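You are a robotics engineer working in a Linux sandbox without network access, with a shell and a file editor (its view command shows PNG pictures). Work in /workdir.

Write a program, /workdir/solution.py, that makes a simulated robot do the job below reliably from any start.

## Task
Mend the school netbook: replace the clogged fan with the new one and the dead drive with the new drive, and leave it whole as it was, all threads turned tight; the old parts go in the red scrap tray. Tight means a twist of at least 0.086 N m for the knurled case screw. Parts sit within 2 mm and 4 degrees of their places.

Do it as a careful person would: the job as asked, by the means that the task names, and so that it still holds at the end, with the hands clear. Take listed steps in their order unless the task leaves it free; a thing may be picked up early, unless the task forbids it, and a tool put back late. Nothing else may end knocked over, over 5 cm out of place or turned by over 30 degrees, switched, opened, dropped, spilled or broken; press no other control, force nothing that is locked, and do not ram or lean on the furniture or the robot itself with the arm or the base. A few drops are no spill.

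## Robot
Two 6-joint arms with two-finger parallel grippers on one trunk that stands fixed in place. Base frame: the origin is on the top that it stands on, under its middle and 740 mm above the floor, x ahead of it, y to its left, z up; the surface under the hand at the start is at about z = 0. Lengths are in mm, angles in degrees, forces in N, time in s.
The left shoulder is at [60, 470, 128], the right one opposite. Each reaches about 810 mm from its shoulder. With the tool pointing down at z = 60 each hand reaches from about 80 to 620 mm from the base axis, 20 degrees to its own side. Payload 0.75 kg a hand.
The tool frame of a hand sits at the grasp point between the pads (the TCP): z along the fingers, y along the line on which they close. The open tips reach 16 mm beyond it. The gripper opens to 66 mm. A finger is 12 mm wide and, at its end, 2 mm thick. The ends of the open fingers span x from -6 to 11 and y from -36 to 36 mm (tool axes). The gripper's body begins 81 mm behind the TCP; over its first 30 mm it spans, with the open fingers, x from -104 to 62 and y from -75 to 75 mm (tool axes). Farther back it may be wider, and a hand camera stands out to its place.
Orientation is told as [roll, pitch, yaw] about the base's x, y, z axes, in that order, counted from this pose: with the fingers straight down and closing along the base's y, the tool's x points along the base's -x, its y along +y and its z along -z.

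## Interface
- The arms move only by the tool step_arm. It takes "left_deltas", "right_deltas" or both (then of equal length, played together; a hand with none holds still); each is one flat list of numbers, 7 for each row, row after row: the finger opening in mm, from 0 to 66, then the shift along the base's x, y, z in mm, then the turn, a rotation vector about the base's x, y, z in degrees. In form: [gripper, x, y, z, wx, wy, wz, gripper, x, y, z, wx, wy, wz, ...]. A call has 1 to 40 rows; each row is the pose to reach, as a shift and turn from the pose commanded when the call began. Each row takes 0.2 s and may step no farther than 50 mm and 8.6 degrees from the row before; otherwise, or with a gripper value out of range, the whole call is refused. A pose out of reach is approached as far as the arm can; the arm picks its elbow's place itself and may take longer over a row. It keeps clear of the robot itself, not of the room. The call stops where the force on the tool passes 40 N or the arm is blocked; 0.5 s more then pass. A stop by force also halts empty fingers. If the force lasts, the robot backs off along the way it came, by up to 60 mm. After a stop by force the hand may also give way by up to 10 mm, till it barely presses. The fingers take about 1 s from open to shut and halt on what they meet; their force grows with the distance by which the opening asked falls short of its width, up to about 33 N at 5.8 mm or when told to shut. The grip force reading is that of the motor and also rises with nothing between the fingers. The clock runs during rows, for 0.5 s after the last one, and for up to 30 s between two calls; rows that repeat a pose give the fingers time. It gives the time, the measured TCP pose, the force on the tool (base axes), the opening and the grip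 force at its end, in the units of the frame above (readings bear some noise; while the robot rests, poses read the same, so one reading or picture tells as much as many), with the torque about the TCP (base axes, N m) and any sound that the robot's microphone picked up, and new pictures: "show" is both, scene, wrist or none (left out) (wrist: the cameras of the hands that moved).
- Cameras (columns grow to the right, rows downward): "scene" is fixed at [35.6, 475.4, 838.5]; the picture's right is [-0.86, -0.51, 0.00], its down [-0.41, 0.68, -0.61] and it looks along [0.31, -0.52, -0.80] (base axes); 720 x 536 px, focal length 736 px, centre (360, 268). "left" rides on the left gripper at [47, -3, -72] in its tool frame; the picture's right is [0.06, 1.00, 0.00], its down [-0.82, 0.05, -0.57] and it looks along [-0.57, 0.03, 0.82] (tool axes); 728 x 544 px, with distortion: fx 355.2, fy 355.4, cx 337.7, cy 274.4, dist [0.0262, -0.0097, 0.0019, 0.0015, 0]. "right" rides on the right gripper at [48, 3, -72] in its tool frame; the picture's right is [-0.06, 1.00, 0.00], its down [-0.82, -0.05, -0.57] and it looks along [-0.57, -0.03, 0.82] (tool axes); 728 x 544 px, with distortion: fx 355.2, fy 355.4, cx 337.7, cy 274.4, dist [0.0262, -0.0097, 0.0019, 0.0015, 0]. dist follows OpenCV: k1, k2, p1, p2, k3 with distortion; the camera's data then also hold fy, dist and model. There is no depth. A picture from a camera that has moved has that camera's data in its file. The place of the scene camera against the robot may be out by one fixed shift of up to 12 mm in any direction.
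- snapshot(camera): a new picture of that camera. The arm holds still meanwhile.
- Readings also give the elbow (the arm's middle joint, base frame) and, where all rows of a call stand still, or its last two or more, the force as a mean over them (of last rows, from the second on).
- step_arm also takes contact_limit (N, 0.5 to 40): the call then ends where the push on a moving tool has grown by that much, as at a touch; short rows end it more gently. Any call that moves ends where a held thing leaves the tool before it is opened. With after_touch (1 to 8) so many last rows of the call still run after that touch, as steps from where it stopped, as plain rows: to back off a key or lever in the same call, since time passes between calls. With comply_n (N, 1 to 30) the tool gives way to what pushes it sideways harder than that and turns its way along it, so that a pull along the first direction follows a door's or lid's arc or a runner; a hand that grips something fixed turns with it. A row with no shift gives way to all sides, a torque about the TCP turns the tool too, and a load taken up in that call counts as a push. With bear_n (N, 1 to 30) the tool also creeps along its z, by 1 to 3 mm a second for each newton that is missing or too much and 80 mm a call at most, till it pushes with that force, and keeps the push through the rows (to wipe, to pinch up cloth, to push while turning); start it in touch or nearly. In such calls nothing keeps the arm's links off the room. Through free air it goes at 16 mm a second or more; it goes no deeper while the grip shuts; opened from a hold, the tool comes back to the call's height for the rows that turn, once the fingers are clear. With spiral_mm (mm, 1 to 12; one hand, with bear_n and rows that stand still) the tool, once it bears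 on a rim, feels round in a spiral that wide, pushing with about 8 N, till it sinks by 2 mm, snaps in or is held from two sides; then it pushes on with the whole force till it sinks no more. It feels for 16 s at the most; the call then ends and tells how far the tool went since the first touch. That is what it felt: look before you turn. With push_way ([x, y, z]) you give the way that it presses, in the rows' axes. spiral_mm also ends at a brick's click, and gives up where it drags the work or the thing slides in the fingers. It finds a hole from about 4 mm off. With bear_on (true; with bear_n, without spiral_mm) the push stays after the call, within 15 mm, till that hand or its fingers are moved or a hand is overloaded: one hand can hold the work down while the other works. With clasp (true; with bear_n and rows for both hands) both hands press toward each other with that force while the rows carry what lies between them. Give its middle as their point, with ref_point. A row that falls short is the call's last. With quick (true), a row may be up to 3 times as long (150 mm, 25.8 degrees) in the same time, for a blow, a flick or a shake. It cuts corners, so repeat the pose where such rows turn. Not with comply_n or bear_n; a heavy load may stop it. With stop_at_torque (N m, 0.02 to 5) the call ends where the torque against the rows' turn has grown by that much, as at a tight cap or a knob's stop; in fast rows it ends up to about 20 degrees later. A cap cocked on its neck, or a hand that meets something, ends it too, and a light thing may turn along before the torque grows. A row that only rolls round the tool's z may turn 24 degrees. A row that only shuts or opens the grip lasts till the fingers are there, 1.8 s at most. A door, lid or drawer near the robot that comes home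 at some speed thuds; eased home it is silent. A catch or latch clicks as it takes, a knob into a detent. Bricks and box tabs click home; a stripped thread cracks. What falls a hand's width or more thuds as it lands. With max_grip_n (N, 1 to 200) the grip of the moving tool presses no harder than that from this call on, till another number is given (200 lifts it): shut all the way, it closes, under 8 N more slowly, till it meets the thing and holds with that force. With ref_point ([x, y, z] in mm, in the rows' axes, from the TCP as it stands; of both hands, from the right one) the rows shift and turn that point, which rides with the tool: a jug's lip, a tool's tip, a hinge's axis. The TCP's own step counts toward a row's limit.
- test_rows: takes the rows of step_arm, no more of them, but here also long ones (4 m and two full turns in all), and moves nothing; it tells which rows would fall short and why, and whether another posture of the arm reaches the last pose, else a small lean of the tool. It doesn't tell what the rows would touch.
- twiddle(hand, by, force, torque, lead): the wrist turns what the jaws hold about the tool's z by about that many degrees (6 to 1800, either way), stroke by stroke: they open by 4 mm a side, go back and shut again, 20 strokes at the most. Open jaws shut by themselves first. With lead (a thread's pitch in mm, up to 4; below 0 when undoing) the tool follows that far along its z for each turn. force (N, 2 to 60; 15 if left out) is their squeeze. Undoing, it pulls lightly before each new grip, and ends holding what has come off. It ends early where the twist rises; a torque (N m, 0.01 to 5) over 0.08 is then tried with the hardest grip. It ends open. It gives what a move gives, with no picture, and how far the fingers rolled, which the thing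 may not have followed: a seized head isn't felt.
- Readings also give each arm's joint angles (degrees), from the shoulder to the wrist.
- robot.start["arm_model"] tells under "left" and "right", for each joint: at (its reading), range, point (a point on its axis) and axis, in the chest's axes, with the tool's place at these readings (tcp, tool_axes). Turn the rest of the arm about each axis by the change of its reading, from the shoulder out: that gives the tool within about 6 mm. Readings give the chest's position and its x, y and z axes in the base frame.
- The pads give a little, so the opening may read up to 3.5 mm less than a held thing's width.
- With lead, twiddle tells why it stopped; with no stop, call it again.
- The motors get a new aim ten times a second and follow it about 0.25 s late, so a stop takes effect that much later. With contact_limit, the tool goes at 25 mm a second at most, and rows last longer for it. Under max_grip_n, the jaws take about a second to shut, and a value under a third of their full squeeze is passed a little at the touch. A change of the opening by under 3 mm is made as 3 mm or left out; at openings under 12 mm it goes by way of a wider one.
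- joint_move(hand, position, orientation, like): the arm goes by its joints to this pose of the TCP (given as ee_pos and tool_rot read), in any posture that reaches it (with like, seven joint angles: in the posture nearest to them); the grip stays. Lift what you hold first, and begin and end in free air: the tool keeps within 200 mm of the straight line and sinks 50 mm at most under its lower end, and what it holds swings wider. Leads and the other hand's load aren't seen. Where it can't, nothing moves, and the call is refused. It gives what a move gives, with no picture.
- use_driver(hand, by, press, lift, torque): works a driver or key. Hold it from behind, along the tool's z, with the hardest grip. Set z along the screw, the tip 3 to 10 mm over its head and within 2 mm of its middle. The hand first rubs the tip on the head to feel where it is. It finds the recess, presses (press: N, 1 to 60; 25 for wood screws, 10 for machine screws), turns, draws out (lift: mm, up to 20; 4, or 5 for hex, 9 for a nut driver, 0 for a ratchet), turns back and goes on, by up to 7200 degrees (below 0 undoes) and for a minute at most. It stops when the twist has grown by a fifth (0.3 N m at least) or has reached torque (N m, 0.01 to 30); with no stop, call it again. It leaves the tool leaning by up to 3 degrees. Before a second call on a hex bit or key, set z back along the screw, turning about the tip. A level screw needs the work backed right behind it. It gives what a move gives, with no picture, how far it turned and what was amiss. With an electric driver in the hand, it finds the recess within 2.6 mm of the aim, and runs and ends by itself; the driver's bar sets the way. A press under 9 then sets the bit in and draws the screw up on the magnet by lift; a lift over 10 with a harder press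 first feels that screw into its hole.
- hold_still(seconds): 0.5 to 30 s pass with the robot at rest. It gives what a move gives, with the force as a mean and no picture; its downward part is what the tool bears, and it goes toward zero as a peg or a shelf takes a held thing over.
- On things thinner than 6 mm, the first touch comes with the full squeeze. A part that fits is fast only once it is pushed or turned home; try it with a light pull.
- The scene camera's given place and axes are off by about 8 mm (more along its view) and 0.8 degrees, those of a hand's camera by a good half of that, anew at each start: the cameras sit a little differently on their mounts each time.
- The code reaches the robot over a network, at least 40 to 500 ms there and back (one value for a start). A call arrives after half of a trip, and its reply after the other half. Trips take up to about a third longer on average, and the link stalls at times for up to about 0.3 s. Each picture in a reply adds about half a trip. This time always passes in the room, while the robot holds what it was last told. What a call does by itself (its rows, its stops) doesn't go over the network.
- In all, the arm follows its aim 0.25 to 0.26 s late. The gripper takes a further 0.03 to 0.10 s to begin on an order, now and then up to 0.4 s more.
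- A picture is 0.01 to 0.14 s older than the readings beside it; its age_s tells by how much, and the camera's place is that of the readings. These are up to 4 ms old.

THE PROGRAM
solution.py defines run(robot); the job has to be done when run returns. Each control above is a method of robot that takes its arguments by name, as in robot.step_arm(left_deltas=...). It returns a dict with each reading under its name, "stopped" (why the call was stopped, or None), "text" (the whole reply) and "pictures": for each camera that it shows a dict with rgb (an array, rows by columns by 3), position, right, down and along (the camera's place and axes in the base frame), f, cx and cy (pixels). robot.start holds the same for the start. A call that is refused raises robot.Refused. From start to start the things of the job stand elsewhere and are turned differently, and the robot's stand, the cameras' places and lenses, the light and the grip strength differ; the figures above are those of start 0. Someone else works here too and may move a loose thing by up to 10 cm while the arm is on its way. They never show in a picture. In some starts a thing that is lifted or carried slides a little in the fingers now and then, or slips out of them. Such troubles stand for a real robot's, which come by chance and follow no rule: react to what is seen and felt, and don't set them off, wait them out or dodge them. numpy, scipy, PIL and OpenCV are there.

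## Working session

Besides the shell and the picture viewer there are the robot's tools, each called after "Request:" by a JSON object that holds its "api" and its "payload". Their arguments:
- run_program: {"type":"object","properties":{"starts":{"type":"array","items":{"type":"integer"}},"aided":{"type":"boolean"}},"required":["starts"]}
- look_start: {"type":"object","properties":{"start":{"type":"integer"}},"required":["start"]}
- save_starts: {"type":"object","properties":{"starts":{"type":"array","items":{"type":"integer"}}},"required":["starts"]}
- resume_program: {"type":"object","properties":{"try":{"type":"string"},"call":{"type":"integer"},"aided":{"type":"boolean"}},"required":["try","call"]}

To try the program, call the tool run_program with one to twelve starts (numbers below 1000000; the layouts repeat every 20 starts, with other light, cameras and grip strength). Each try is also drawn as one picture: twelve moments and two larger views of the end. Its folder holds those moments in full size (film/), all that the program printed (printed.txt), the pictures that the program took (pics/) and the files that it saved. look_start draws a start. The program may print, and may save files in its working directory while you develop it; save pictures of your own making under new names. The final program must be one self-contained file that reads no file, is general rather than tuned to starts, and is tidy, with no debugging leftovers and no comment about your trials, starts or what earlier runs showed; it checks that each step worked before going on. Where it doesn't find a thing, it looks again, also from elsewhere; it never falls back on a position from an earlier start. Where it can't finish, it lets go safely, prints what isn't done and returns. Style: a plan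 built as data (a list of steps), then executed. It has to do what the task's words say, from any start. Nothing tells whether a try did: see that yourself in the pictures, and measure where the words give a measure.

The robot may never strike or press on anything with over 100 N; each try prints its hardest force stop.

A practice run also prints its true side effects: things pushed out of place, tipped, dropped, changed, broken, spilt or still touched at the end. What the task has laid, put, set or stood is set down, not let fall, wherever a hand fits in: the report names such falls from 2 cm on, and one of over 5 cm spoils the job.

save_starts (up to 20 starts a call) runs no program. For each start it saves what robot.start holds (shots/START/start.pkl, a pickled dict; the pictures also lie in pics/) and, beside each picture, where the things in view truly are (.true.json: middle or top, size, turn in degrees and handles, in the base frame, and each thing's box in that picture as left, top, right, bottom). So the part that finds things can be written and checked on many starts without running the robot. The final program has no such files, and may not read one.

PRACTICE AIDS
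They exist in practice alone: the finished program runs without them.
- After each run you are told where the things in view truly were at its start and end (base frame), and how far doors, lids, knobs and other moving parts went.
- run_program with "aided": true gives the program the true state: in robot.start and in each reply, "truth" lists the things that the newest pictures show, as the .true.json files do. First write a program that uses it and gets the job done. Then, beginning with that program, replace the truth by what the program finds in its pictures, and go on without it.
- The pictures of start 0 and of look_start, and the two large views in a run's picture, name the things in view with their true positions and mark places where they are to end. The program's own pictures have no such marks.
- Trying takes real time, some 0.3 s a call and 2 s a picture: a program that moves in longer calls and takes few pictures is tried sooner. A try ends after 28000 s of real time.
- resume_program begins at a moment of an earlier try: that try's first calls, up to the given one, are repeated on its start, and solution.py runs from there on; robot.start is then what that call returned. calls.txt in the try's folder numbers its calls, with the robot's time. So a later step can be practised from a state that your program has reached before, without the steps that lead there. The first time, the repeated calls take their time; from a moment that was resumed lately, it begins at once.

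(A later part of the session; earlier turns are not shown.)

```bash
cd /workdir && ls && wc -l src/*.py dev/h.py && cat mk.sh
```

```text
dev
keep
mk.sh
n.sh
pics
runs
shots
solution.py
src
src_old1
start0
v
   90 src/10_geom.py
  235 src/20_vision.py
   50 src/30_model.py
  347 src/40_arm.py
  206 src/50_things.py
  175 src/60_bench.py
  541 src/70_handling.py
   90 src/80_plan.py
  103 dev/h.py
 1837 total
#!/bin/bash
cd /workdir; cat src/*.py dev/h.py $1 > solution.py; python3 -c "import ast;ast.parse(open('solution.py').read())"
```

```bash
cd /workdir && cat src/80_plan.py && cat dev/h.py
```

```text
# ---------------------------------------------------------------- the job

def survey(bench):
    """Finds the board, and lets each hand learn from a few pictures where it truly is."""
    if not bench.find_board():
        raise Trouble("the board isn't seen")
    for hand in bench.hands.values():
        fixes = [bench.view(hand).fixed]
        travel(bench, hand, tool_pose((-60, 130 * hand.side, 140), 40 * hand.side, 10))
        fixes.append(bench.look(hand).fixed)
        retire(bench, hand)
        fixes.append(bench.look(hand).fixed)
        if sum(fixes) < 2:
            raise Trouble(f"the {hand.name} hand doesn't see the board")
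    bench.things["table"].place = flat(0, bench.hands["right"].arm.shoulder[1])


def check(bench, *parts):
    """Sees that these parts still lie at their sites."""
    for part in parts:
        place = bench.where(part.site)
        seen = any(bench.sight(view, part, LET_GO) for view in views_round(bench, place[:3, 3]))
        note("check", None, part, seen, to_twist(inv(place) @ part.at))
        if not seen or np.linalg.norm((part.at - place)[:2, 3]) > part.site.play + 1:
            raise Trouble(f"the {part.name} isn't at its place")


def put_back(bench, hand):
    """Returns what a hand holds to where it lay before, or else sets it down."""
    try:
        if hand.load:
            transfer(bench, hand, hand.load, hand.load.site)
    finally:
        set_down(bench, hand)


PLAN = [
    ("find the work", survey),
    ("take the battery out", pull_battery, "right", "left", "battery", "table"),
    ("undo the right screw", undo, "right", "right screw"),
    ("undo the left screw", undo, "left", "left screw"),
    ("stand the left screw in a holder", transfer, "left", "left screw", "far holder"),
    ("stand the right screw in a holder", transfer, "left", "right screw", "near holder"),
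    ("lay the cover aside", transfer, "right", "cover", "board's free corner"),
    ("scrap the clogged fan", scrap, "left", "clogged fan", "tray", "tray's left half"),
    ("fit the new fan", transfer, "right", "new fan", "fan pocket"),
    ("scrap the dead drive", scrap, "left", "dead drive", "tray", "tray's right half"),
    ("fit the new drive", transfer, "right", "new drive", "drive pocket"),
    ("put the cover on", transfer, "right", "cover", "cover recess"),
    ("start the right screw", start_screw, "left", "right screw", "right hole"),
    ("start the left screw", start_screw, "left", "left screw", "left hole"),
    ("tighten the left screw", tighten, "left", "left screw"),
    ("tighten the right screw", tighten, "right", "right screw"),
    ("put the battery in", transfer, "right", "battery", "battery bay"),
    ("check the work", check, "battery", "cover", "dead drive", "clogged fan"),
    ("take the hands away", stand_clear),
]
GIVE_UP = [
    ("empty the left hand", put_back, "left"),
    ("empty the right hand", put_back, "right"),
    ("take the hands away", stand_clear),
]
ATTEMPTS = 8


def perform(bench, text, action, *names):
    """One step, tried again where it goes wrong, every second time with a new grip. Tells whether it is done."""
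    known = {**bench.hands, **bench.things, **SITES}
    for attempt in range(ATTEMPTS):
        try:
            for hand in bench.hands.values() if attempt in (2, 4, 6) else ():
                put_back(bench, hand)
            action(bench, *(known[name] for name in names))
            return True
        except Exception as trouble:
            print(f"{text}: {trouble}")
    return False


def run(robot):
    bench = Bench(robot)
    for number, step in enumerate(PLAN):
        if not perform(bench, *step):
            for other in GIVE_UP:
                perform(bench, *other)
            print("Not done:", "; ".join(text for text, *_ in PLAN[number:]))
            return
    print("The netbook is mended.")


import pickle, time, os, copy, sys
np.set_printoptions(precision=1,suppress=True,linewidth=190,floatmode='fixed')
OUT=open('notes.txt','w',buffering=1)
def say(*w): print(*w,file=OUT)
class Rec:
    def __init__(s,r): s.r=r; s.start=r.start; s.Refused=r.Refused; s.log=[('start',{},r.start)]; s.n0=0; s.last=r.start; s.truth={}; s.grab(r.start)
    def grab(s,rep):
        if 't' in rep and 'left_ee_pos' in rep: s.last=rep
        s.screws=[t for t in rep.get('truth',[]) if 'screw' in t['name']]
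        for t in rep.get('truth',[]):
            if 'centre' in t:
                old=s.truth.get(t['name'])
                if old and t['name'] in('new fan','new drive','red scrap tray') and np.linalg.norm(np.subtract(old['centre'],t['centre']))>6 and BENCH and all(h.load is None or h.load.name!=t['name'] for h in BENCH.hands.values()): say(f'   MOVED [{s.n}]',t['name'],old['centre'],old['yaw'],'->',t['centre'],t['yaw'],t['tilt'])
                s.truth[t['name']]=t
    def __getattr__(s,n):
        def f(**kw):
            rep=getattr(s.r,n)(**kw); s.log.append((n,kw,{a:b for a,b in rep.items() if a!='pictures'})); s.grab(rep); s.pic=rep.get('pictures')
            if rep.get('heard') or rep.get('stopped'): say(f'   !! [{s.n}]',rep.get('heard'),(rep.get('stopped') or '')[:90])
            return rep
        return f
    @property
    def n(s): return s.n0+len(s.log)-1
REC=None; SHOTS=[]; BENCH=None
TN={'cover':'service cover','battery':'long-life battery','netbook':'school netbook','tray':'red scrap tray'}
def truth(p):
    t=REC.truth.get(TN.get(p.name,p.name)); b=REC.truth.get('blue work board')
    if not b: return ''
    o=np.array([b['centre'][0]+5,b['centre'][1],0])
    if 'screw' in p.name: t=min(REC.screws,key=lambda t:np.linalg.norm(t['centre']-o-p.at[:3,3]),default=None)
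    return '' if not t else f"T{(t['centre']-o).astype(int).tolist()}y{t['yaw']+90:.0f}t{t['tilt']}".replace(', ',',')
def note(tag,hand=None,part=None,*rest):
    w=[f'[{REC.n}]',tag]
    if hand: w+=[hand.name[0].upper()+str(hand.width)]
    if part: w+=[part.name,to_twist(part.at),truth(part)]
    say(*w,*rest)
_view=Bench.view
def view(s,hand):
    before=hand.at
    v=_view(s,hand); picture=REC.pic[hand.name]; d=np.linalg.norm(hand.at[:3,3]-before[:3,3])
    if not v.fixed: say(f'   no fix #{len(SHOTS)}')
    elif d>1.5 and len(SHOTS)>5: say(f'   jump #{len(SHOTS)} {d:.1f}')
    p=dict(picture); p['rgb']=cv2.imencode('.jpg',np.asarray(p['rgb']),[1,95])[1]
    SHOTS.append(dict(pic=p,cam=v.camera,h=hand.name,tag=str(REC.n),tool=hand.at,mount=hand.mount,width=hand.width,things={k:t.at for k,t in s.things.items()},holders={k:t.holder and t.holder.name for k,t in s.things.items()},doubt=hand.arm.doubt(hand.angles),hands={k:h.at for k,h in s.hands.items()}))
    return v
Bench.view=view
_drag=Hand.drag; _play=Hand.play
def drag(s,goal,way,most,*a,**k):
    tr=[]
    def play(c,**o):
        r=_play(s,c,**o); m=s.miss(goal); tr.append(f'{m[2]:.1f}/{s.push(shifted(goal,z=100*way)):.0f}' +(f'({m[0]:.1f},{m[1]:.1f})' if VERB else '')); return r
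    s.play=play
    try: return _drag(s,goal,way,most,*a,**k)
    finally: del s.play; say('     drag',*tr)
Hand.drag=drag; VERB=False
def checkpoint(b,name):
    r=b.robot; b.robot=None
    for h in b.hands.values(): h.robot=None; h.reply={k:v for k,v in h.reply.items() if k!='pictures'}
    def plain(o):
        if isinstance(o,(Thing,Hand)): return ('ref',o.name)
        if isinstance(o,Site): return ('site',tuple(o))
        return o
    d=dict(n=REC.n,truth=REC.truth,hands={k:{a:(v.__dict__ if a=='arm' else plain(v)) for a,v in h.__dict__.items()} for k,h in b.hands.items()},
      things={k:{a:plain(v) for a,v in t.__dict__.items() if a not in('looks','bodies','width','grip_height','opening','height')} for k,t in b.things.items()},extra={k:plain(v) for k,v in b.__dict__.items() if k not in('robot','hands','things','netbook')})
    os.makedirs('cp',exist_ok=True); pickle.dump(d,open(f'cp/{name}.pkl','wb')); b.robot=r
    for h in b.hands.values(): h.robot=r
def restore(path):
    d=pickle.load(open(path,'rb')); b=Bench.__new__(Bench); b.robot=REC; REC.n0=d['n']; REC.truth={**d['truth'],**REC.truth}
    b.hands={k:Hand.__new__(Hand) for k in d['hands']}; b.things=things(); b.netbook=b.things['netbook']; known={**b.things,**b.hands}; b.working=None
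    def full(v):
        if isinstance(v,tuple) and len(v)==2 and isinstance(v[0],str): return known[v[1]] if v[0]=='ref' else Site(*v[1])
        return v
    b.__dict__.update({a:full(x) for a,x in d['extra'].items()})
    for k,v in d['hands'].items():
        h=b.hands[k]; h.__dict__.update({a:full(x) for a,x in v.items()}); h.arm=Arm.__new__(Arm); h.arm.__dict__.update(v['arm']); h.robot=REC; h.reply=REC.start
    for k,v in d['things'].items(): b.things[k].__dict__.update({a:full(x) for a,x in v.items()})
    return b
def begin(robot,path=None):
    global REC,BENCH
    REC=Rec(robot); BENCH=restore('/workdir/runs/'+path) if path else Bench(REC); return BENCH
def end():
    pickle.dump(SHOTS,open('shots.pkl','wb')); pickle.dump([(n,k,{a:b for a,b in r.items() if a!='pictures'}) for n,k,r in REC.log],open('log.pkl','wb'))
_perform=perform; _print=print
def print(*w,**k):
    _print(*w,**k)
    if 'file' not in k:
        _print('>>',*w,file=OUT); e=sys.exc_info()[1]
        if e is not None and not isinstance(e,Trouble):
            import traceback; traceback.print_exc(file=OUT); traceback.print_exc(file=sys.stdout)
STEP=[0]
def perform(b,*step):
    checkpoint(b,STEP[0]); say(f'== {STEP[0]} {step[0]} call {REC.n} t={REC.last["t"]}'); STEP[0]+=1
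    return _perform(b,*step)
_run=run; _Bench=Bench; RESUME=None
def run(robot):
    global Bench,PLAN
    b=begin(robot,RESUME and f'{RESUME[0]}/cp/{RESUME[1]}.pkl')
    if RESUME: STEP[0]=RESUME[1]; PLAN=PLAN[RESUME[1]:RESUME[2] if len(RESUME)>2 else None]
    class Bench(_Bench):
        def __new__(c,r): return b
    try: _run(REC)
    finally: end()
```

```bash
cd /workdir && sed -n 1,290p src/70_handling.py
```

```text
# ---------------------------------------------------------------- handling

HIGH, CLEAR = 87.0, 13.0
REST = {"left": (-40, 290, 150), "right": (-40, -290, 150)}


def tool_pose(tips, yaw, lean=0.0, point=FINGERTIPS):
    """The pose with the fingertips here, turned by yaw, and leaning about the line on which they close."""
    return pose(tips, turn((0, 0, yaw)) @ DOWN @ turn((0, lean, 0))) @ pose(-np.array(point))


def comfortable(hand, goal):
    """Whether the arm takes this pose with a well bent elbow and clear of its joints' ends, and can rise from it."""
    angles = hand.arm.posture(goal)
    return (angles is not None and angles[2] > max(54 - (180 - tilt(goal)) / 1.7, 42)
            and np.all((angles > hand.arm.limits[:, 0] + 9) & (angles < hand.arm.limits[:, 1] - 9))
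            and hand.arm.posture(shifted(goal, z=60)) is not None)


def grip_for(hand, part, *places):
    """The tool's pose in the part's frame, with the least lean that suits all of these places."""
    for yaw in (90, -90):
        for lean in range(0, 34, 3):
            grip = tool_pose((0, 0, part.grip_height), yaw * hand.side, np.sign(yaw) * lean)
            if all(comfortable(hand, place @ grip) for place in places):
                return grip
    raise Trouble(f"the {part.name} is out of the {hand.name} hand's reach")


def headroom(bench, hand, at):
    """How far the hand has to rise from this pose to pass over what lies there. A load is kept low."""
    if not hand.load:
        return HIGH - moved(at, FINGERTIPS)[2]
    load = moved(hand.load.place, [(0, 0, 0), *cloud(hand.load.bodies, 22)])
    points = moved(at, np.vstack([cloud(gripper_bodies(hand.width), 22), load]))
    return (np.maximum(bench.ground(points, hand.load, 12), FITTINGS_TOP) - points[:, 2]).max() + CLEAR


def pass_over(bench, hand, goal):
    """Up, across and down, with the fingertips and their load clear of all that lies on the bench."""
    pace, stations = 15 if hand.load else 30, []
    if np.linalg.norm(hand.miss(goal)[[0, 1, 5]]) > 8:
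        stations = np.array([hand.at, *hand.path(hand.at, hand.angles, goal, 0.68 * pace)])
        heights = stations[:, 2, 3] + [max(0, headroom(bench, hand, at)) for at in stations]
        apart = np.linalg.norm(stations[:, None, :2, 3] - stations[None, :, :2, 3], axis=2)
        stations[:, 2, 3] = (heights - apart).max(1)
    if hand.move(*stations, goal, pace=pace, rest=2):
        raise Trouble(f"the {hand.name} hand met something on its way")


def travel(bench, hand, goal):
    """Takes a hand to a pose over the work, once the other hand has made way."""
    if bench.working not in (None, hand):
        retire(bench, bench.working)
    bench.working = hand
    pass_over(bench, hand, goal)


def retire(bench, hand):
    pass_over(bench, hand, tool_pose(REST[hand.name], 0))
    if bench.working is hand:
        bench.working = None


def stand_clear(bench):
    for hand in bench.hands.values():
        retire(bench, hand)


def views_round(bench, centre):
    """Views down on a centre from up to three sides, by the nearer free hand as far as it reaches."""
    hands = sorted(bench.hands.values(), key=lambda hand: np.linalg.norm(hand.arm.shoulder - centre))
    stations = []
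    for hand, yaw in itertools.product(hands, (0, 90, -60)):
        goals = [tool_pose((*centre[:2], 130), yaw * hand.side, lean if yaw > 0 else -lean) for lean in (0, 10, 20)]
        stations += [(hand, goal) for goal in goals if not hand.load and comfortable(hand, goal)][:1]
    for hand, goal in stations[:3]:
        if hand.grip < OPEN:
            hand.fingers(OPEN)
        travel(bench, hand, goal)
        yield bench.view(hand)


def searches(bench, last):
    """Views, each with a centre and a radius to search: close by, in the scene picture, then all over the table."""
    for view in views_round(bench, last):
        yield view, last, 115
    stand_clear(bench)
    yield bench.scene(), last, 150
    grid = np.array(list(itertools.product(range(-350, 100, 100), (-220, 0, 220), [0.0])))
    for centre in sorted(grid, key=lambda each: np.linalg.norm(each - last)):
        for view in itertools.islice(views_round(bench, centre), 1):
            yield view, centre, 115


def confirmed(bench, thing):
    """Whether two views from different sides agree on where a thing lies."""
    centre, sightings = thing.middle, []
    for view in views_round(bench, centre):
        if bench.recognise(view, thing, centre, 15):
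            note("  sighted", view.hand, thing)
            if any(thing.alike(thing.at, other) for other in sightings):
                return True
            sightings.append(thing.at)
    return False


def find(bench, thing):
    """Searches for a thing that isn't where it should be. Its leads are the finds that have not led to a grip."""
    lost_at, thing.astray = thing.at, True
    for view, centre, radius in searches(bench, thing.middle):
        if bench.recognise(view, thing, centre, radius):
            note("found", view.hand, thing)
            if confirmed(bench, thing):
                thing.astray, thing.doubt = False, FALLEN
                thing.leads.append(thing.at)
                return
            thing.put(lost_at, None)
    thing.leads.clear()
    raise Trouble(f"the {thing.name} isn't found")


def spot(bench, hand, part):
    if not bench.sight(bench.look(hand), part, part.doubt):
        part.astray = True
        raise Trouble(f"the {part.name} isn't where it was")


def grasp(bench, hand, part, grip):
    """Brings the open fingers down round a part, to this pose in its frame, and shuts them."""
    above = part.top - moved(part.at @ grip, FINGERTIPS)[2]
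    hand.fingers(part.opening)
    travel(bench, hand, shifted(part.at @ grip, z=above + 32))
    spot(bench, hand, part)
    hand.move(shifted(part.at @ grip, z=above + 8), pace=6)
    spot(bench, hand, part)
    hand.settle(shifted(part.at @ grip, z=above + 1.5), aside=1, height=2)
    hand.move(shifted(part.at @ grip, z=2.5), pace=4)
    spot(bench, hand, part)
    hand.settle(part.at @ grip, height=0.9)
    miss = hand.miss(part.at @ grip)
    if np.abs(miss).max() > 2.5:
        raise Trouble(f"the fingers don't get round the {part.name}")
    hand.fingers(0)
    if abs(hand.width - part.width + 0.5) > 2.5:
        hand.fingers(part.opening)
        part.astray = True
        raise Trouble(f"the {part.name} isn't between the fingers")
    askew = to_twist(grip @ inv(hand.at) @ part.at)
    part.place = inv(grip) @ from_twist(askew * (0, 1, 1, 1, 0, 0))
    part.holder, part.leads, hand.load = hand, [], part
    note("gripped", hand, part, miss, askew)


def lift_out(bench, hand, part):
    """Draws the gripped part straight up, out of its site."""
    begin = hand.at
    goal = shifted(begin, z=max(part.site.depth + 3, 9))
    hand.drag(goal, 1, part.site.pull)
    note("lifted", hand, part, hand.miss(goal))
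    if hand.miss(goal)[2] > 3:
        hand.drag(begin, -1, part.site.push)
        let_go(bench, hand, part, part.site)
        raise Trouble(f"the {part.name} doesn't come out")
    inspect(bench, hand, part, GRIPPED)


def inspect(bench, hand, part, cov=STILL):
    """Sees how the part lies in the fingers: as it did, within this spread, or has it slid or swung?"""
    view, before = bench.look(hand), part.place

    def swung(angle, cov):
        part.place = pose(FINGERTIPS, turn((0, angle, 0))) @ inv(pose(FINGERTIPS)) @ before
        return bench.fit(view, part, carried(cov, flat(0, 0, part.grip_height)))

    kept, slid = swung(0, cov), swung(0, SLID)
    fit = slid if len(slid.agreeing) > 1.15 * len(kept.agreeing) + 2 else kept
    if fit.share < 0.6:
        fits = [swung(angle, SLID) for angle in range(-80, 81, 10)]
        fit = max([fit, *(each for each in fits if each.share > 0.75)], key=lambda each: len(each.agreeing))
    part.place = hand.mount @ fit.at if fit.share > 0.55 else before
    note("in hand", hand, part, len(kept.agreeing), len(slid.agreeing), len(fit.agreeing), fit.shown, to_twist(inv(before) @ part.place))
    return view


def locate(bench, part):
    """Finds a part if it has gone astray. A screw that has fallen over is stood up again."""
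    for _ in range(4):
        if part.astray:
            find(bench, part)
        if not isinstance(part, Screw) or tilt(part.at) < 15:
            return
        turn_over(bench, part)
    raise Trouble(f"the {part.name} doesn't stand up")


def fetch(bench, hand, part, site):
    """Takes a part up, with a grip that also suits the site that it is meant for."""
    if hand.load is part:
        return
    locate(bench, part)
    if isinstance(part, Screw):
        part.put(flat(*part.at[:3, 3]), part.holder)
        part.doubt = RESTING
    grasp(bench, hand, part, grip_for(hand, part, part.at, bench.where(site)))
    if isinstance(part, Screw):
        hand.move(part.at @ flat(0, 0, 0, 15) @ inv(part.place))
    lift_out(bench, hand, part)


def bring(bench, hand, part, site):
    """Carries the part to just over a site."""
    travel(bench, hand, shifted(bench.where(site), z=site.depth + 14) @ inv(part.place))
    inspect(bench, hand, part)


def sink(hand, part, place, site):
    """Lowers the part straight on to a place. Tells by how much it stays above it."""
    goal, origin, snug = place @ inv(part.place), part.place[:3, 3], site.depth > 0
    hand.move(shifted(goal, z=site.depth + 5), pace=5)
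    hand.settle(shifted(goal, z=site.depth + 3), origin, *((0.5, 1.2, 0.7, 0.5) if snug else (2, 2, 1, 2)))
    hand.drag(shifted(goal, z=-1.5), -1, site.push, 2.5, origin, not isinstance(part, Screw))
    note("down", hand, part, hand.miss(goal, origin))
    return -hand.miss(goal, origin)[2]


def release(hand):
    """Opens the fingers and rises from the load, whose place is in doubt until it is seen."""
    part, hand.load = hand.load, None
    hand.relax()
    part.put(part.at, None)
    part.astray = True
    hand.fingers(part.opening)
    hand.move(shifted(hand.at, z=28), pace=5)


def set_down(bench, hand):
    """Lowers the hand's load until it rests on something, and lets it go."""
    if hand.load:
        hand.drag(shifted(hand.at, z=-hand.load.at[2, 3] - 3), -1, 4)
        release(hand)


def let_go(bench, hand, part, site):
    """Releases a part at a site and sees that it lies there as it should."""
    release(hand)
    part.site = site
    part.put(bench.where(site), bench.netbook if site.base == "netbook" else None)
    seen = bench.sight(bench.look(hand), part, LET_GO)
    off = to_twist(inv(bench.where(site)) @ part.at)
    note("let go", hand, part, seen, off)
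    if not seen or np.hypot(*off[:2]) > site.play or off[2] > 2.5 or np.linalg.norm(off[3:5]) > 3:
        raise Trouble(f"the {part.name} doesn't lie as it should")
    part.astray, part.doubt = False, RESTING


def transfer(bench, hand, part, site):
    """Takes a part to a site."""
    fetch(bench, hand, part, site)
    bring(bench, hand, part, site)
    if sink(hand, part, bench.where(site), site) > (1.8 if site.depth else 3):
        hand.relax()
        raise Trouble(f"the {part.name} doesn't go down")
    let_go(bench, hand, part, site)


def hold_down(bench, hand):
    """Leans the shut fingers on the cover, so that the netbook stays down while the battery is pulled."""
    place = bench.netbook.at @ tool_pose((22, 85 * hand.side, 50), 90 * hand.side, 24)
    hand.fingers(0)
    travel(bench, hand, shifted(place, y=20 * hand.side, z=45))
    bench.look(hand)
    hand.move(shifted(place, z=8), pace=8)
    hand.settle(shifted(place, z=5), aside=1.5, height=2, lean=2, twist=3)
    hand.drag(shifted(place, z=-2), -1, 3)
    if hand.exert(np.array([0, 0, -18])) or np.abs(hand.miss(place)[:3]).max() > 6:
        raise Trouble("the netbook isn't held down")
    bench.working = None
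    note("holding", hand, None, hand.miss(place))


def pull_battery(bench, hand, helper, battery, site):
    """Pulls the battery out of its catch while the helper holds the netbook down, and lays it aside."""
    locate(bench, battery)
    if hand.load is not battery and np.linalg.norm((battery.at - bench.where(SITES["battery bay"]))[:2, 3]) < 8:
        try:
            hold_down(bench, helper)
            fetch(bench, hand, battery, site)
```

```bash
cd /workdir && sed -n 290,545p src/70_handling.py
```

```text
            fetch(bench, hand, battery, site)
        finally:
            helper.relax()
            helper.move(shifted(helper.at, z=15), shifted(helper.at, y=60 * helper.side, z=50), pace=12)
            retire(bench, helper)
    transfer(bench, hand, battery, site)


def find_tray(bench, hand, tray):
    if tray.astray or not bench.sight(bench.look(hand), tray, RESTING):
        find(bench, tray)
        tray.put(flat(*tray.at[:2, 3], max(tray.at[2, 3], 0), heading(tray.at)), None)


def scrap(bench, hand, part, tray, site):
    """Lays an old part in the tray. If the tray is gone meanwhile, the part is put back for the search."""
    if not hand.load:
        retire(bench, hand)
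        find_tray(bench, hand, tray)
    fetch(bench, hand, part, site)
    travel(bench, hand, tray.at @ flat(0, -55, 35) @ inv(part.place))
    if not bench.sight(inspect(bench, hand, part), tray, RESTING):
        transfer(bench, hand, part, part.site)
        raise Trouble("the tray has been moved")
    note("tray", hand, tray)
    transfer(bench, hand, part, site)


# ---------------------------------------------------------------- the screws

SWING = 160.0
STROKE = 2 * SWING / 360 * PITCH
SNUG, TIGHT = 0.07, 0.095
STEEPEST = 34.0
ON_AXIS = (0, 0, TIP)


def start_screw(bench, hand, screw, site):
    """Stands a screw in its hole. A touch on the cover beside the hole tells how deep it goes in."""
    fetch(bench, hand, screw, site)
    bring(bench, hand, screw, site)
    beside = Site(site.base, shifted(site.place, 8, 0, site.depth), 0, 10, 3, 0)
    above = sink(hand, screw, bench.where(beside), beside)
    screw.put(shifted(screw.at, z=-above), hand)
    for _ in range(3):
        hand.move(shifted(hand.at, z=6), pace=3)
        inspect(bench, hand, screw)
        if sink(hand, screw, bench.where(site), site) < 1.4:
            inspect(bench, hand, screw)
            if tilt(screw.at) < 10:
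                return let_go(bench, hand, screw, site)
    hand.relax()
    raise Trouble(f"the {screw.name} misses its hole")


def has_room(bench, hand, goal, screw):
    """Whether the hand, open round a screw, can take this pose without touching anything else."""
    points = moved(goal, cloud(gripper_bodies(screw.opening), 10))
    return np.all(points[:, 2] > bench.ground(points, screw, 1.5) + 1) and comfortable(hand, goal)


def fallen_grips(bench, screw):
    """The grips across the head of a fallen screw, those that lean most toward its cap first."""
    x, y, _ = screw.at[:3, 2]
    angle = min([*LIES, tilt(screw.at)], key=lambda each: abs(each - tilt(screw.at)) + 12 * (each not in LIES))
    for lean, side, hand in itertools.product((STEEPEST, 25, 15, 0, -20), (90, -90), bench.hands.values()):
        for yaw in range(0, 360, 30) if angle > 150 else [np.degrees(np.arctan2(x, -y))]:
            lying = tipped(screw.middle, yaw, angle)
            slant = max(angle - lean, angle / 2)
            grip = pose(HEAD, turn((-slant, 0, 0))) @ tool_pose((0, 0, -0.7 if angle > 150 else -2.5), side)
            if not hand.load and has_room(bench, hand, lying @ grip, screw):
                yield hand, lying, grip, slant


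def in_holder(screw, slant):
    """The sites in its holder for a screw gripped at this slant; from them it drops upright."""
    angle = max(slant - STEEPEST, 0)
    stance = pose((0, 0, 2.5 + angle / 10), turn((angle, 0, 0))) @ pose((0, 0, -2.5))
    return [screw.stand._replace(place=screw.stand.place @ flat(0, 0, 0, yaw) @ stance)
            for yaw in (90, 120, 60, 150, 180, 0, 330) if angle < 25]


def on_table(screw, slant):
    """The sites on the table for a screw gripped at this slant; at them it lies with its cap toward the left arm."""
    site, angle = SITES["middle of the table"], max(slant - STEEPEST, min(tilt(screw.at), 90))
    height = 8.8 * np.sin(np.radians(angle)) + 4.5 * abs(np.cos(np.radians(angle)))
    return [site._replace(place=site.place @ tipped((0, 0, height), yaw, angle))
            for yaw in (180, 150, 210, 120) if angle < 115]


def righting(bench, screw):
    """The best way to a fallen screw's holder or, where no wrist can turn it that far, to a handier place."""
    grips = list(fallen_grips(bench, screw))
    for sites, (hand, lying, grip, slant) in itertools.product((in_holder, on_table), grips):
        for site in sites(screw, slant):
            if has_room(bench, hand, bench.where(site) @ grip, screw):
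                return hand, lying, grip, site
    screw.astray = True
    raise Trouble(f"no hand gets at the fallen {screw.name}")


def turn_over(bench, screw):
    hand, lying, grip, site = righting(bench, screw)
    note("turn over", hand, screw, round(tilt(lying)), to_twist(grip), to_twist(site.place))
    screw.put(lying, None)
    screw.doubt = spread((2, 2, 0.7), (0.5, 0.5, 4), pose(HEAD, lying[:3, :3].T))
    grasp(bench, hand, screw, grip)
    try:
        hand.move(shifted(hand.at, z=12), pace=4)
        inspect(bench, hand, screw, GRIPPED)
        bring(bench, hand, screw, site)
        if sink(hand, screw, bench.where(site), site) < 3:
            release(hand)
    finally:
        set_down(bench, hand)


def over_screw(hand, screw, wrist):
    """The upright pose on a screw's head with the wrist at this angle."""
    goal = tool_pose(moved(screw.at, (0, 0, screw.grip_height)), 0, 0, ON_AXIS)
    return goal @ flat(0, 0, 0, wrist - hand.arm.spin * hand.arm.posture(goal)[5])


def centre_on(bench, hand, screw, wrist, aside=0.9):
    """Brings the open fingers round a screw's head."""
    if abs(hand.wrist - wrist) > 6:
        hand.roll(wrist - hand.wrist)
    bench.look(hand)
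    goal = over_screw(hand, screw, wrist)
    miss = hand.miss(goal, ON_AXIS)
    if np.hypot(*miss[:2]) > aside or abs(miss[2]) > 1.3 or np.hypot(*miss[3:5]) > 1:
        hand.settle(goal, ON_AXIS, height=1, lean=0.8, twist=5)
        hand.relax()
    note("on screw", hand, screw, miss)
    if np.abs(hand.miss(goal, ON_AXIS)[:3]).max() > 2.5:
        raise Trouble(f"the fingers don't get round the {screw.name}")


def spot_screw(bench, hand, screw, cov):
    """Where a screw shows in its hole."""
    view = bench.look(hand)
    fit = bench.fit(view, screw, cov)
    screw.astray = not screw.matches(view, fit)
    if screw.astray:
        raise Trouble(f"the {screw.name} isn't seen")
    return view.camera @ fit.at


def in_its_hole(bench, screw):
    """Whether a screw stands in its hole. If it was missed there, it is searched for."""
    if screw.astray:
        place = screw.place
        locate(bench, screw)
        if np.linalg.norm((screw.at - bench.where(screw.site))[:2, 3]) < 4:
            screw.place, screw.holder = place, bench.netbook
    return screw.holder is bench.netbook


def reach_screw(bench, hand, screw, wrist):
    hand.fingers(screw.opening)
    travel(bench, hand, shifted(over_screw(hand, screw, wrist), z=40))
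    for height in (16, 3):
        spot_screw(bench, hand, screw, RESTING)
        hand.move(shifted(over_screw(hand, screw, wrist), z=height), pace=6)


def set_rise(screw, rise):
    """Notes how far the screw stands out of its thread."""
    screw.place = shifted(screw.site.place, z=np.clip(rise, 0, THREAD) - THREAD)


def rise_of(screw):
    return screw.place[2, 3] - screw.site.place[2, 3] + THREAD


def seen_rise(bench, hand, screw):
    """Draws the fingers off a screw and sees how far it stands out of its thread."""
    hand.move(shifted(hand.at, z=22), pace=6)
    rise = rise_of(screw) + (spot_screw(bench, hand, screw, RISEN) - screw.at)[2, 3]
    note("rise", hand, screw, round(rise, 1))
    return rise


def back_off(hand, screw):
    hand.move(shifted(hand.at, z=22), pace=6)
    raise Trouble(f"a stroke on the {screw.name} went amiss")


def loosen(bench, hand, screw):
    """An anticlockwise stroke. The hand bears down lightly, so that a screw that comes free stays in its hole."""
    centre_on(bench, hand, screw, SWING)
    hand.fingers(0)
    begin = hand.at
    stopped = hand.roll(-2 * SWING, 1.5)
    if not stopped:
        set_rise(screw, rise_of(screw) + STROKE)
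        goal = shifted(begin @ flat(0, 0, 0, hand.wrist - SWING), z=STROKE)
        note("loose", hand, screw, hand.miss(goal, ON_AXIS))
        hand.drag(goal, -1, 3, 2, ON_AXIS, False)
    hand.relax()
    hand.fingers(screw.opening)
    if stopped:
        back_off(hand, screw)


def undo(bench, hand, screw):
    """Turns a screw out of its thread, and a turn more."""
    if not in_its_hole(bench, screw):
        return
    reach_screw(bench, hand, screw, SWING)
    for _ in np.arange(rise_of(screw), THREAD + 0.7, STROKE):
        loosen(bench, hand, screw)
    rise = seen_rise(bench, hand, screw)
    if rise < THREAD / 2:
        set_rise(screw, rise)
        raise Trouble(f"the {screw.name} is still in its thread")


def twist(bench, hand, screw, by, pace, **options):
    """A clockwise stroke with a fresh grip. Tells whether the torque stopped it."""
    centre_on(bench, hand, screw, -SWING)
    stopped = hand.roll(by, min(by / 360 * PITCH, rise_of(screw)), pace, screw.opening, **options)
    set_rise(screw, rise_of(screw) - (hand.wrist + SWING if stopped else by) / 360 * PITCH)
    note("stroke", hand, screw, options, round(hand.wrist + SWING), bool(stopped))
    if stopped:
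        hand.fingers(screw.opening)
        if "torque" not in stopped:
            back_off(hand, screw)
    return bool(stopped)


def tighten(bench, hand, screw):
    """Runs a screw home and proves that it takes the torque asked.

    A stop may turn it back a little, so a last slow twist without one follows, as far as the pads hold.
    """
    if not in_its_hole(bench, screw):
        start_screw(bench, bench.hands["left"], screw, screw.site)
    set_rise(screw, rise_of(screw))
    reach_screw(bench, hand, screw, -SWING)
    for _ in range(16):
        by, pace = (2 * SWING, 22) if rise_of(screw) > 0.9 else (SWING, 11)
        if twist(bench, hand, screw, by, pace, stop_at_torque=SNUG) and rise_of(screw) < 0.9:
            break
    set_rise(screw, 0)
    if not any(twist(bench, hand, screw, 30, 11, stop_at_torque=TIGHT) for _ in range(3)):
        raise Trouble(f"the {screw.name} isn't tight")
    twist(bench, hand, screw, 26, 2.5)
    rise = seen_rise(bench, hand, screw)
    if rise > 2:
        set_rise(screw, rise)
        raise Trouble(f"the {screw.name} isn't down")
```

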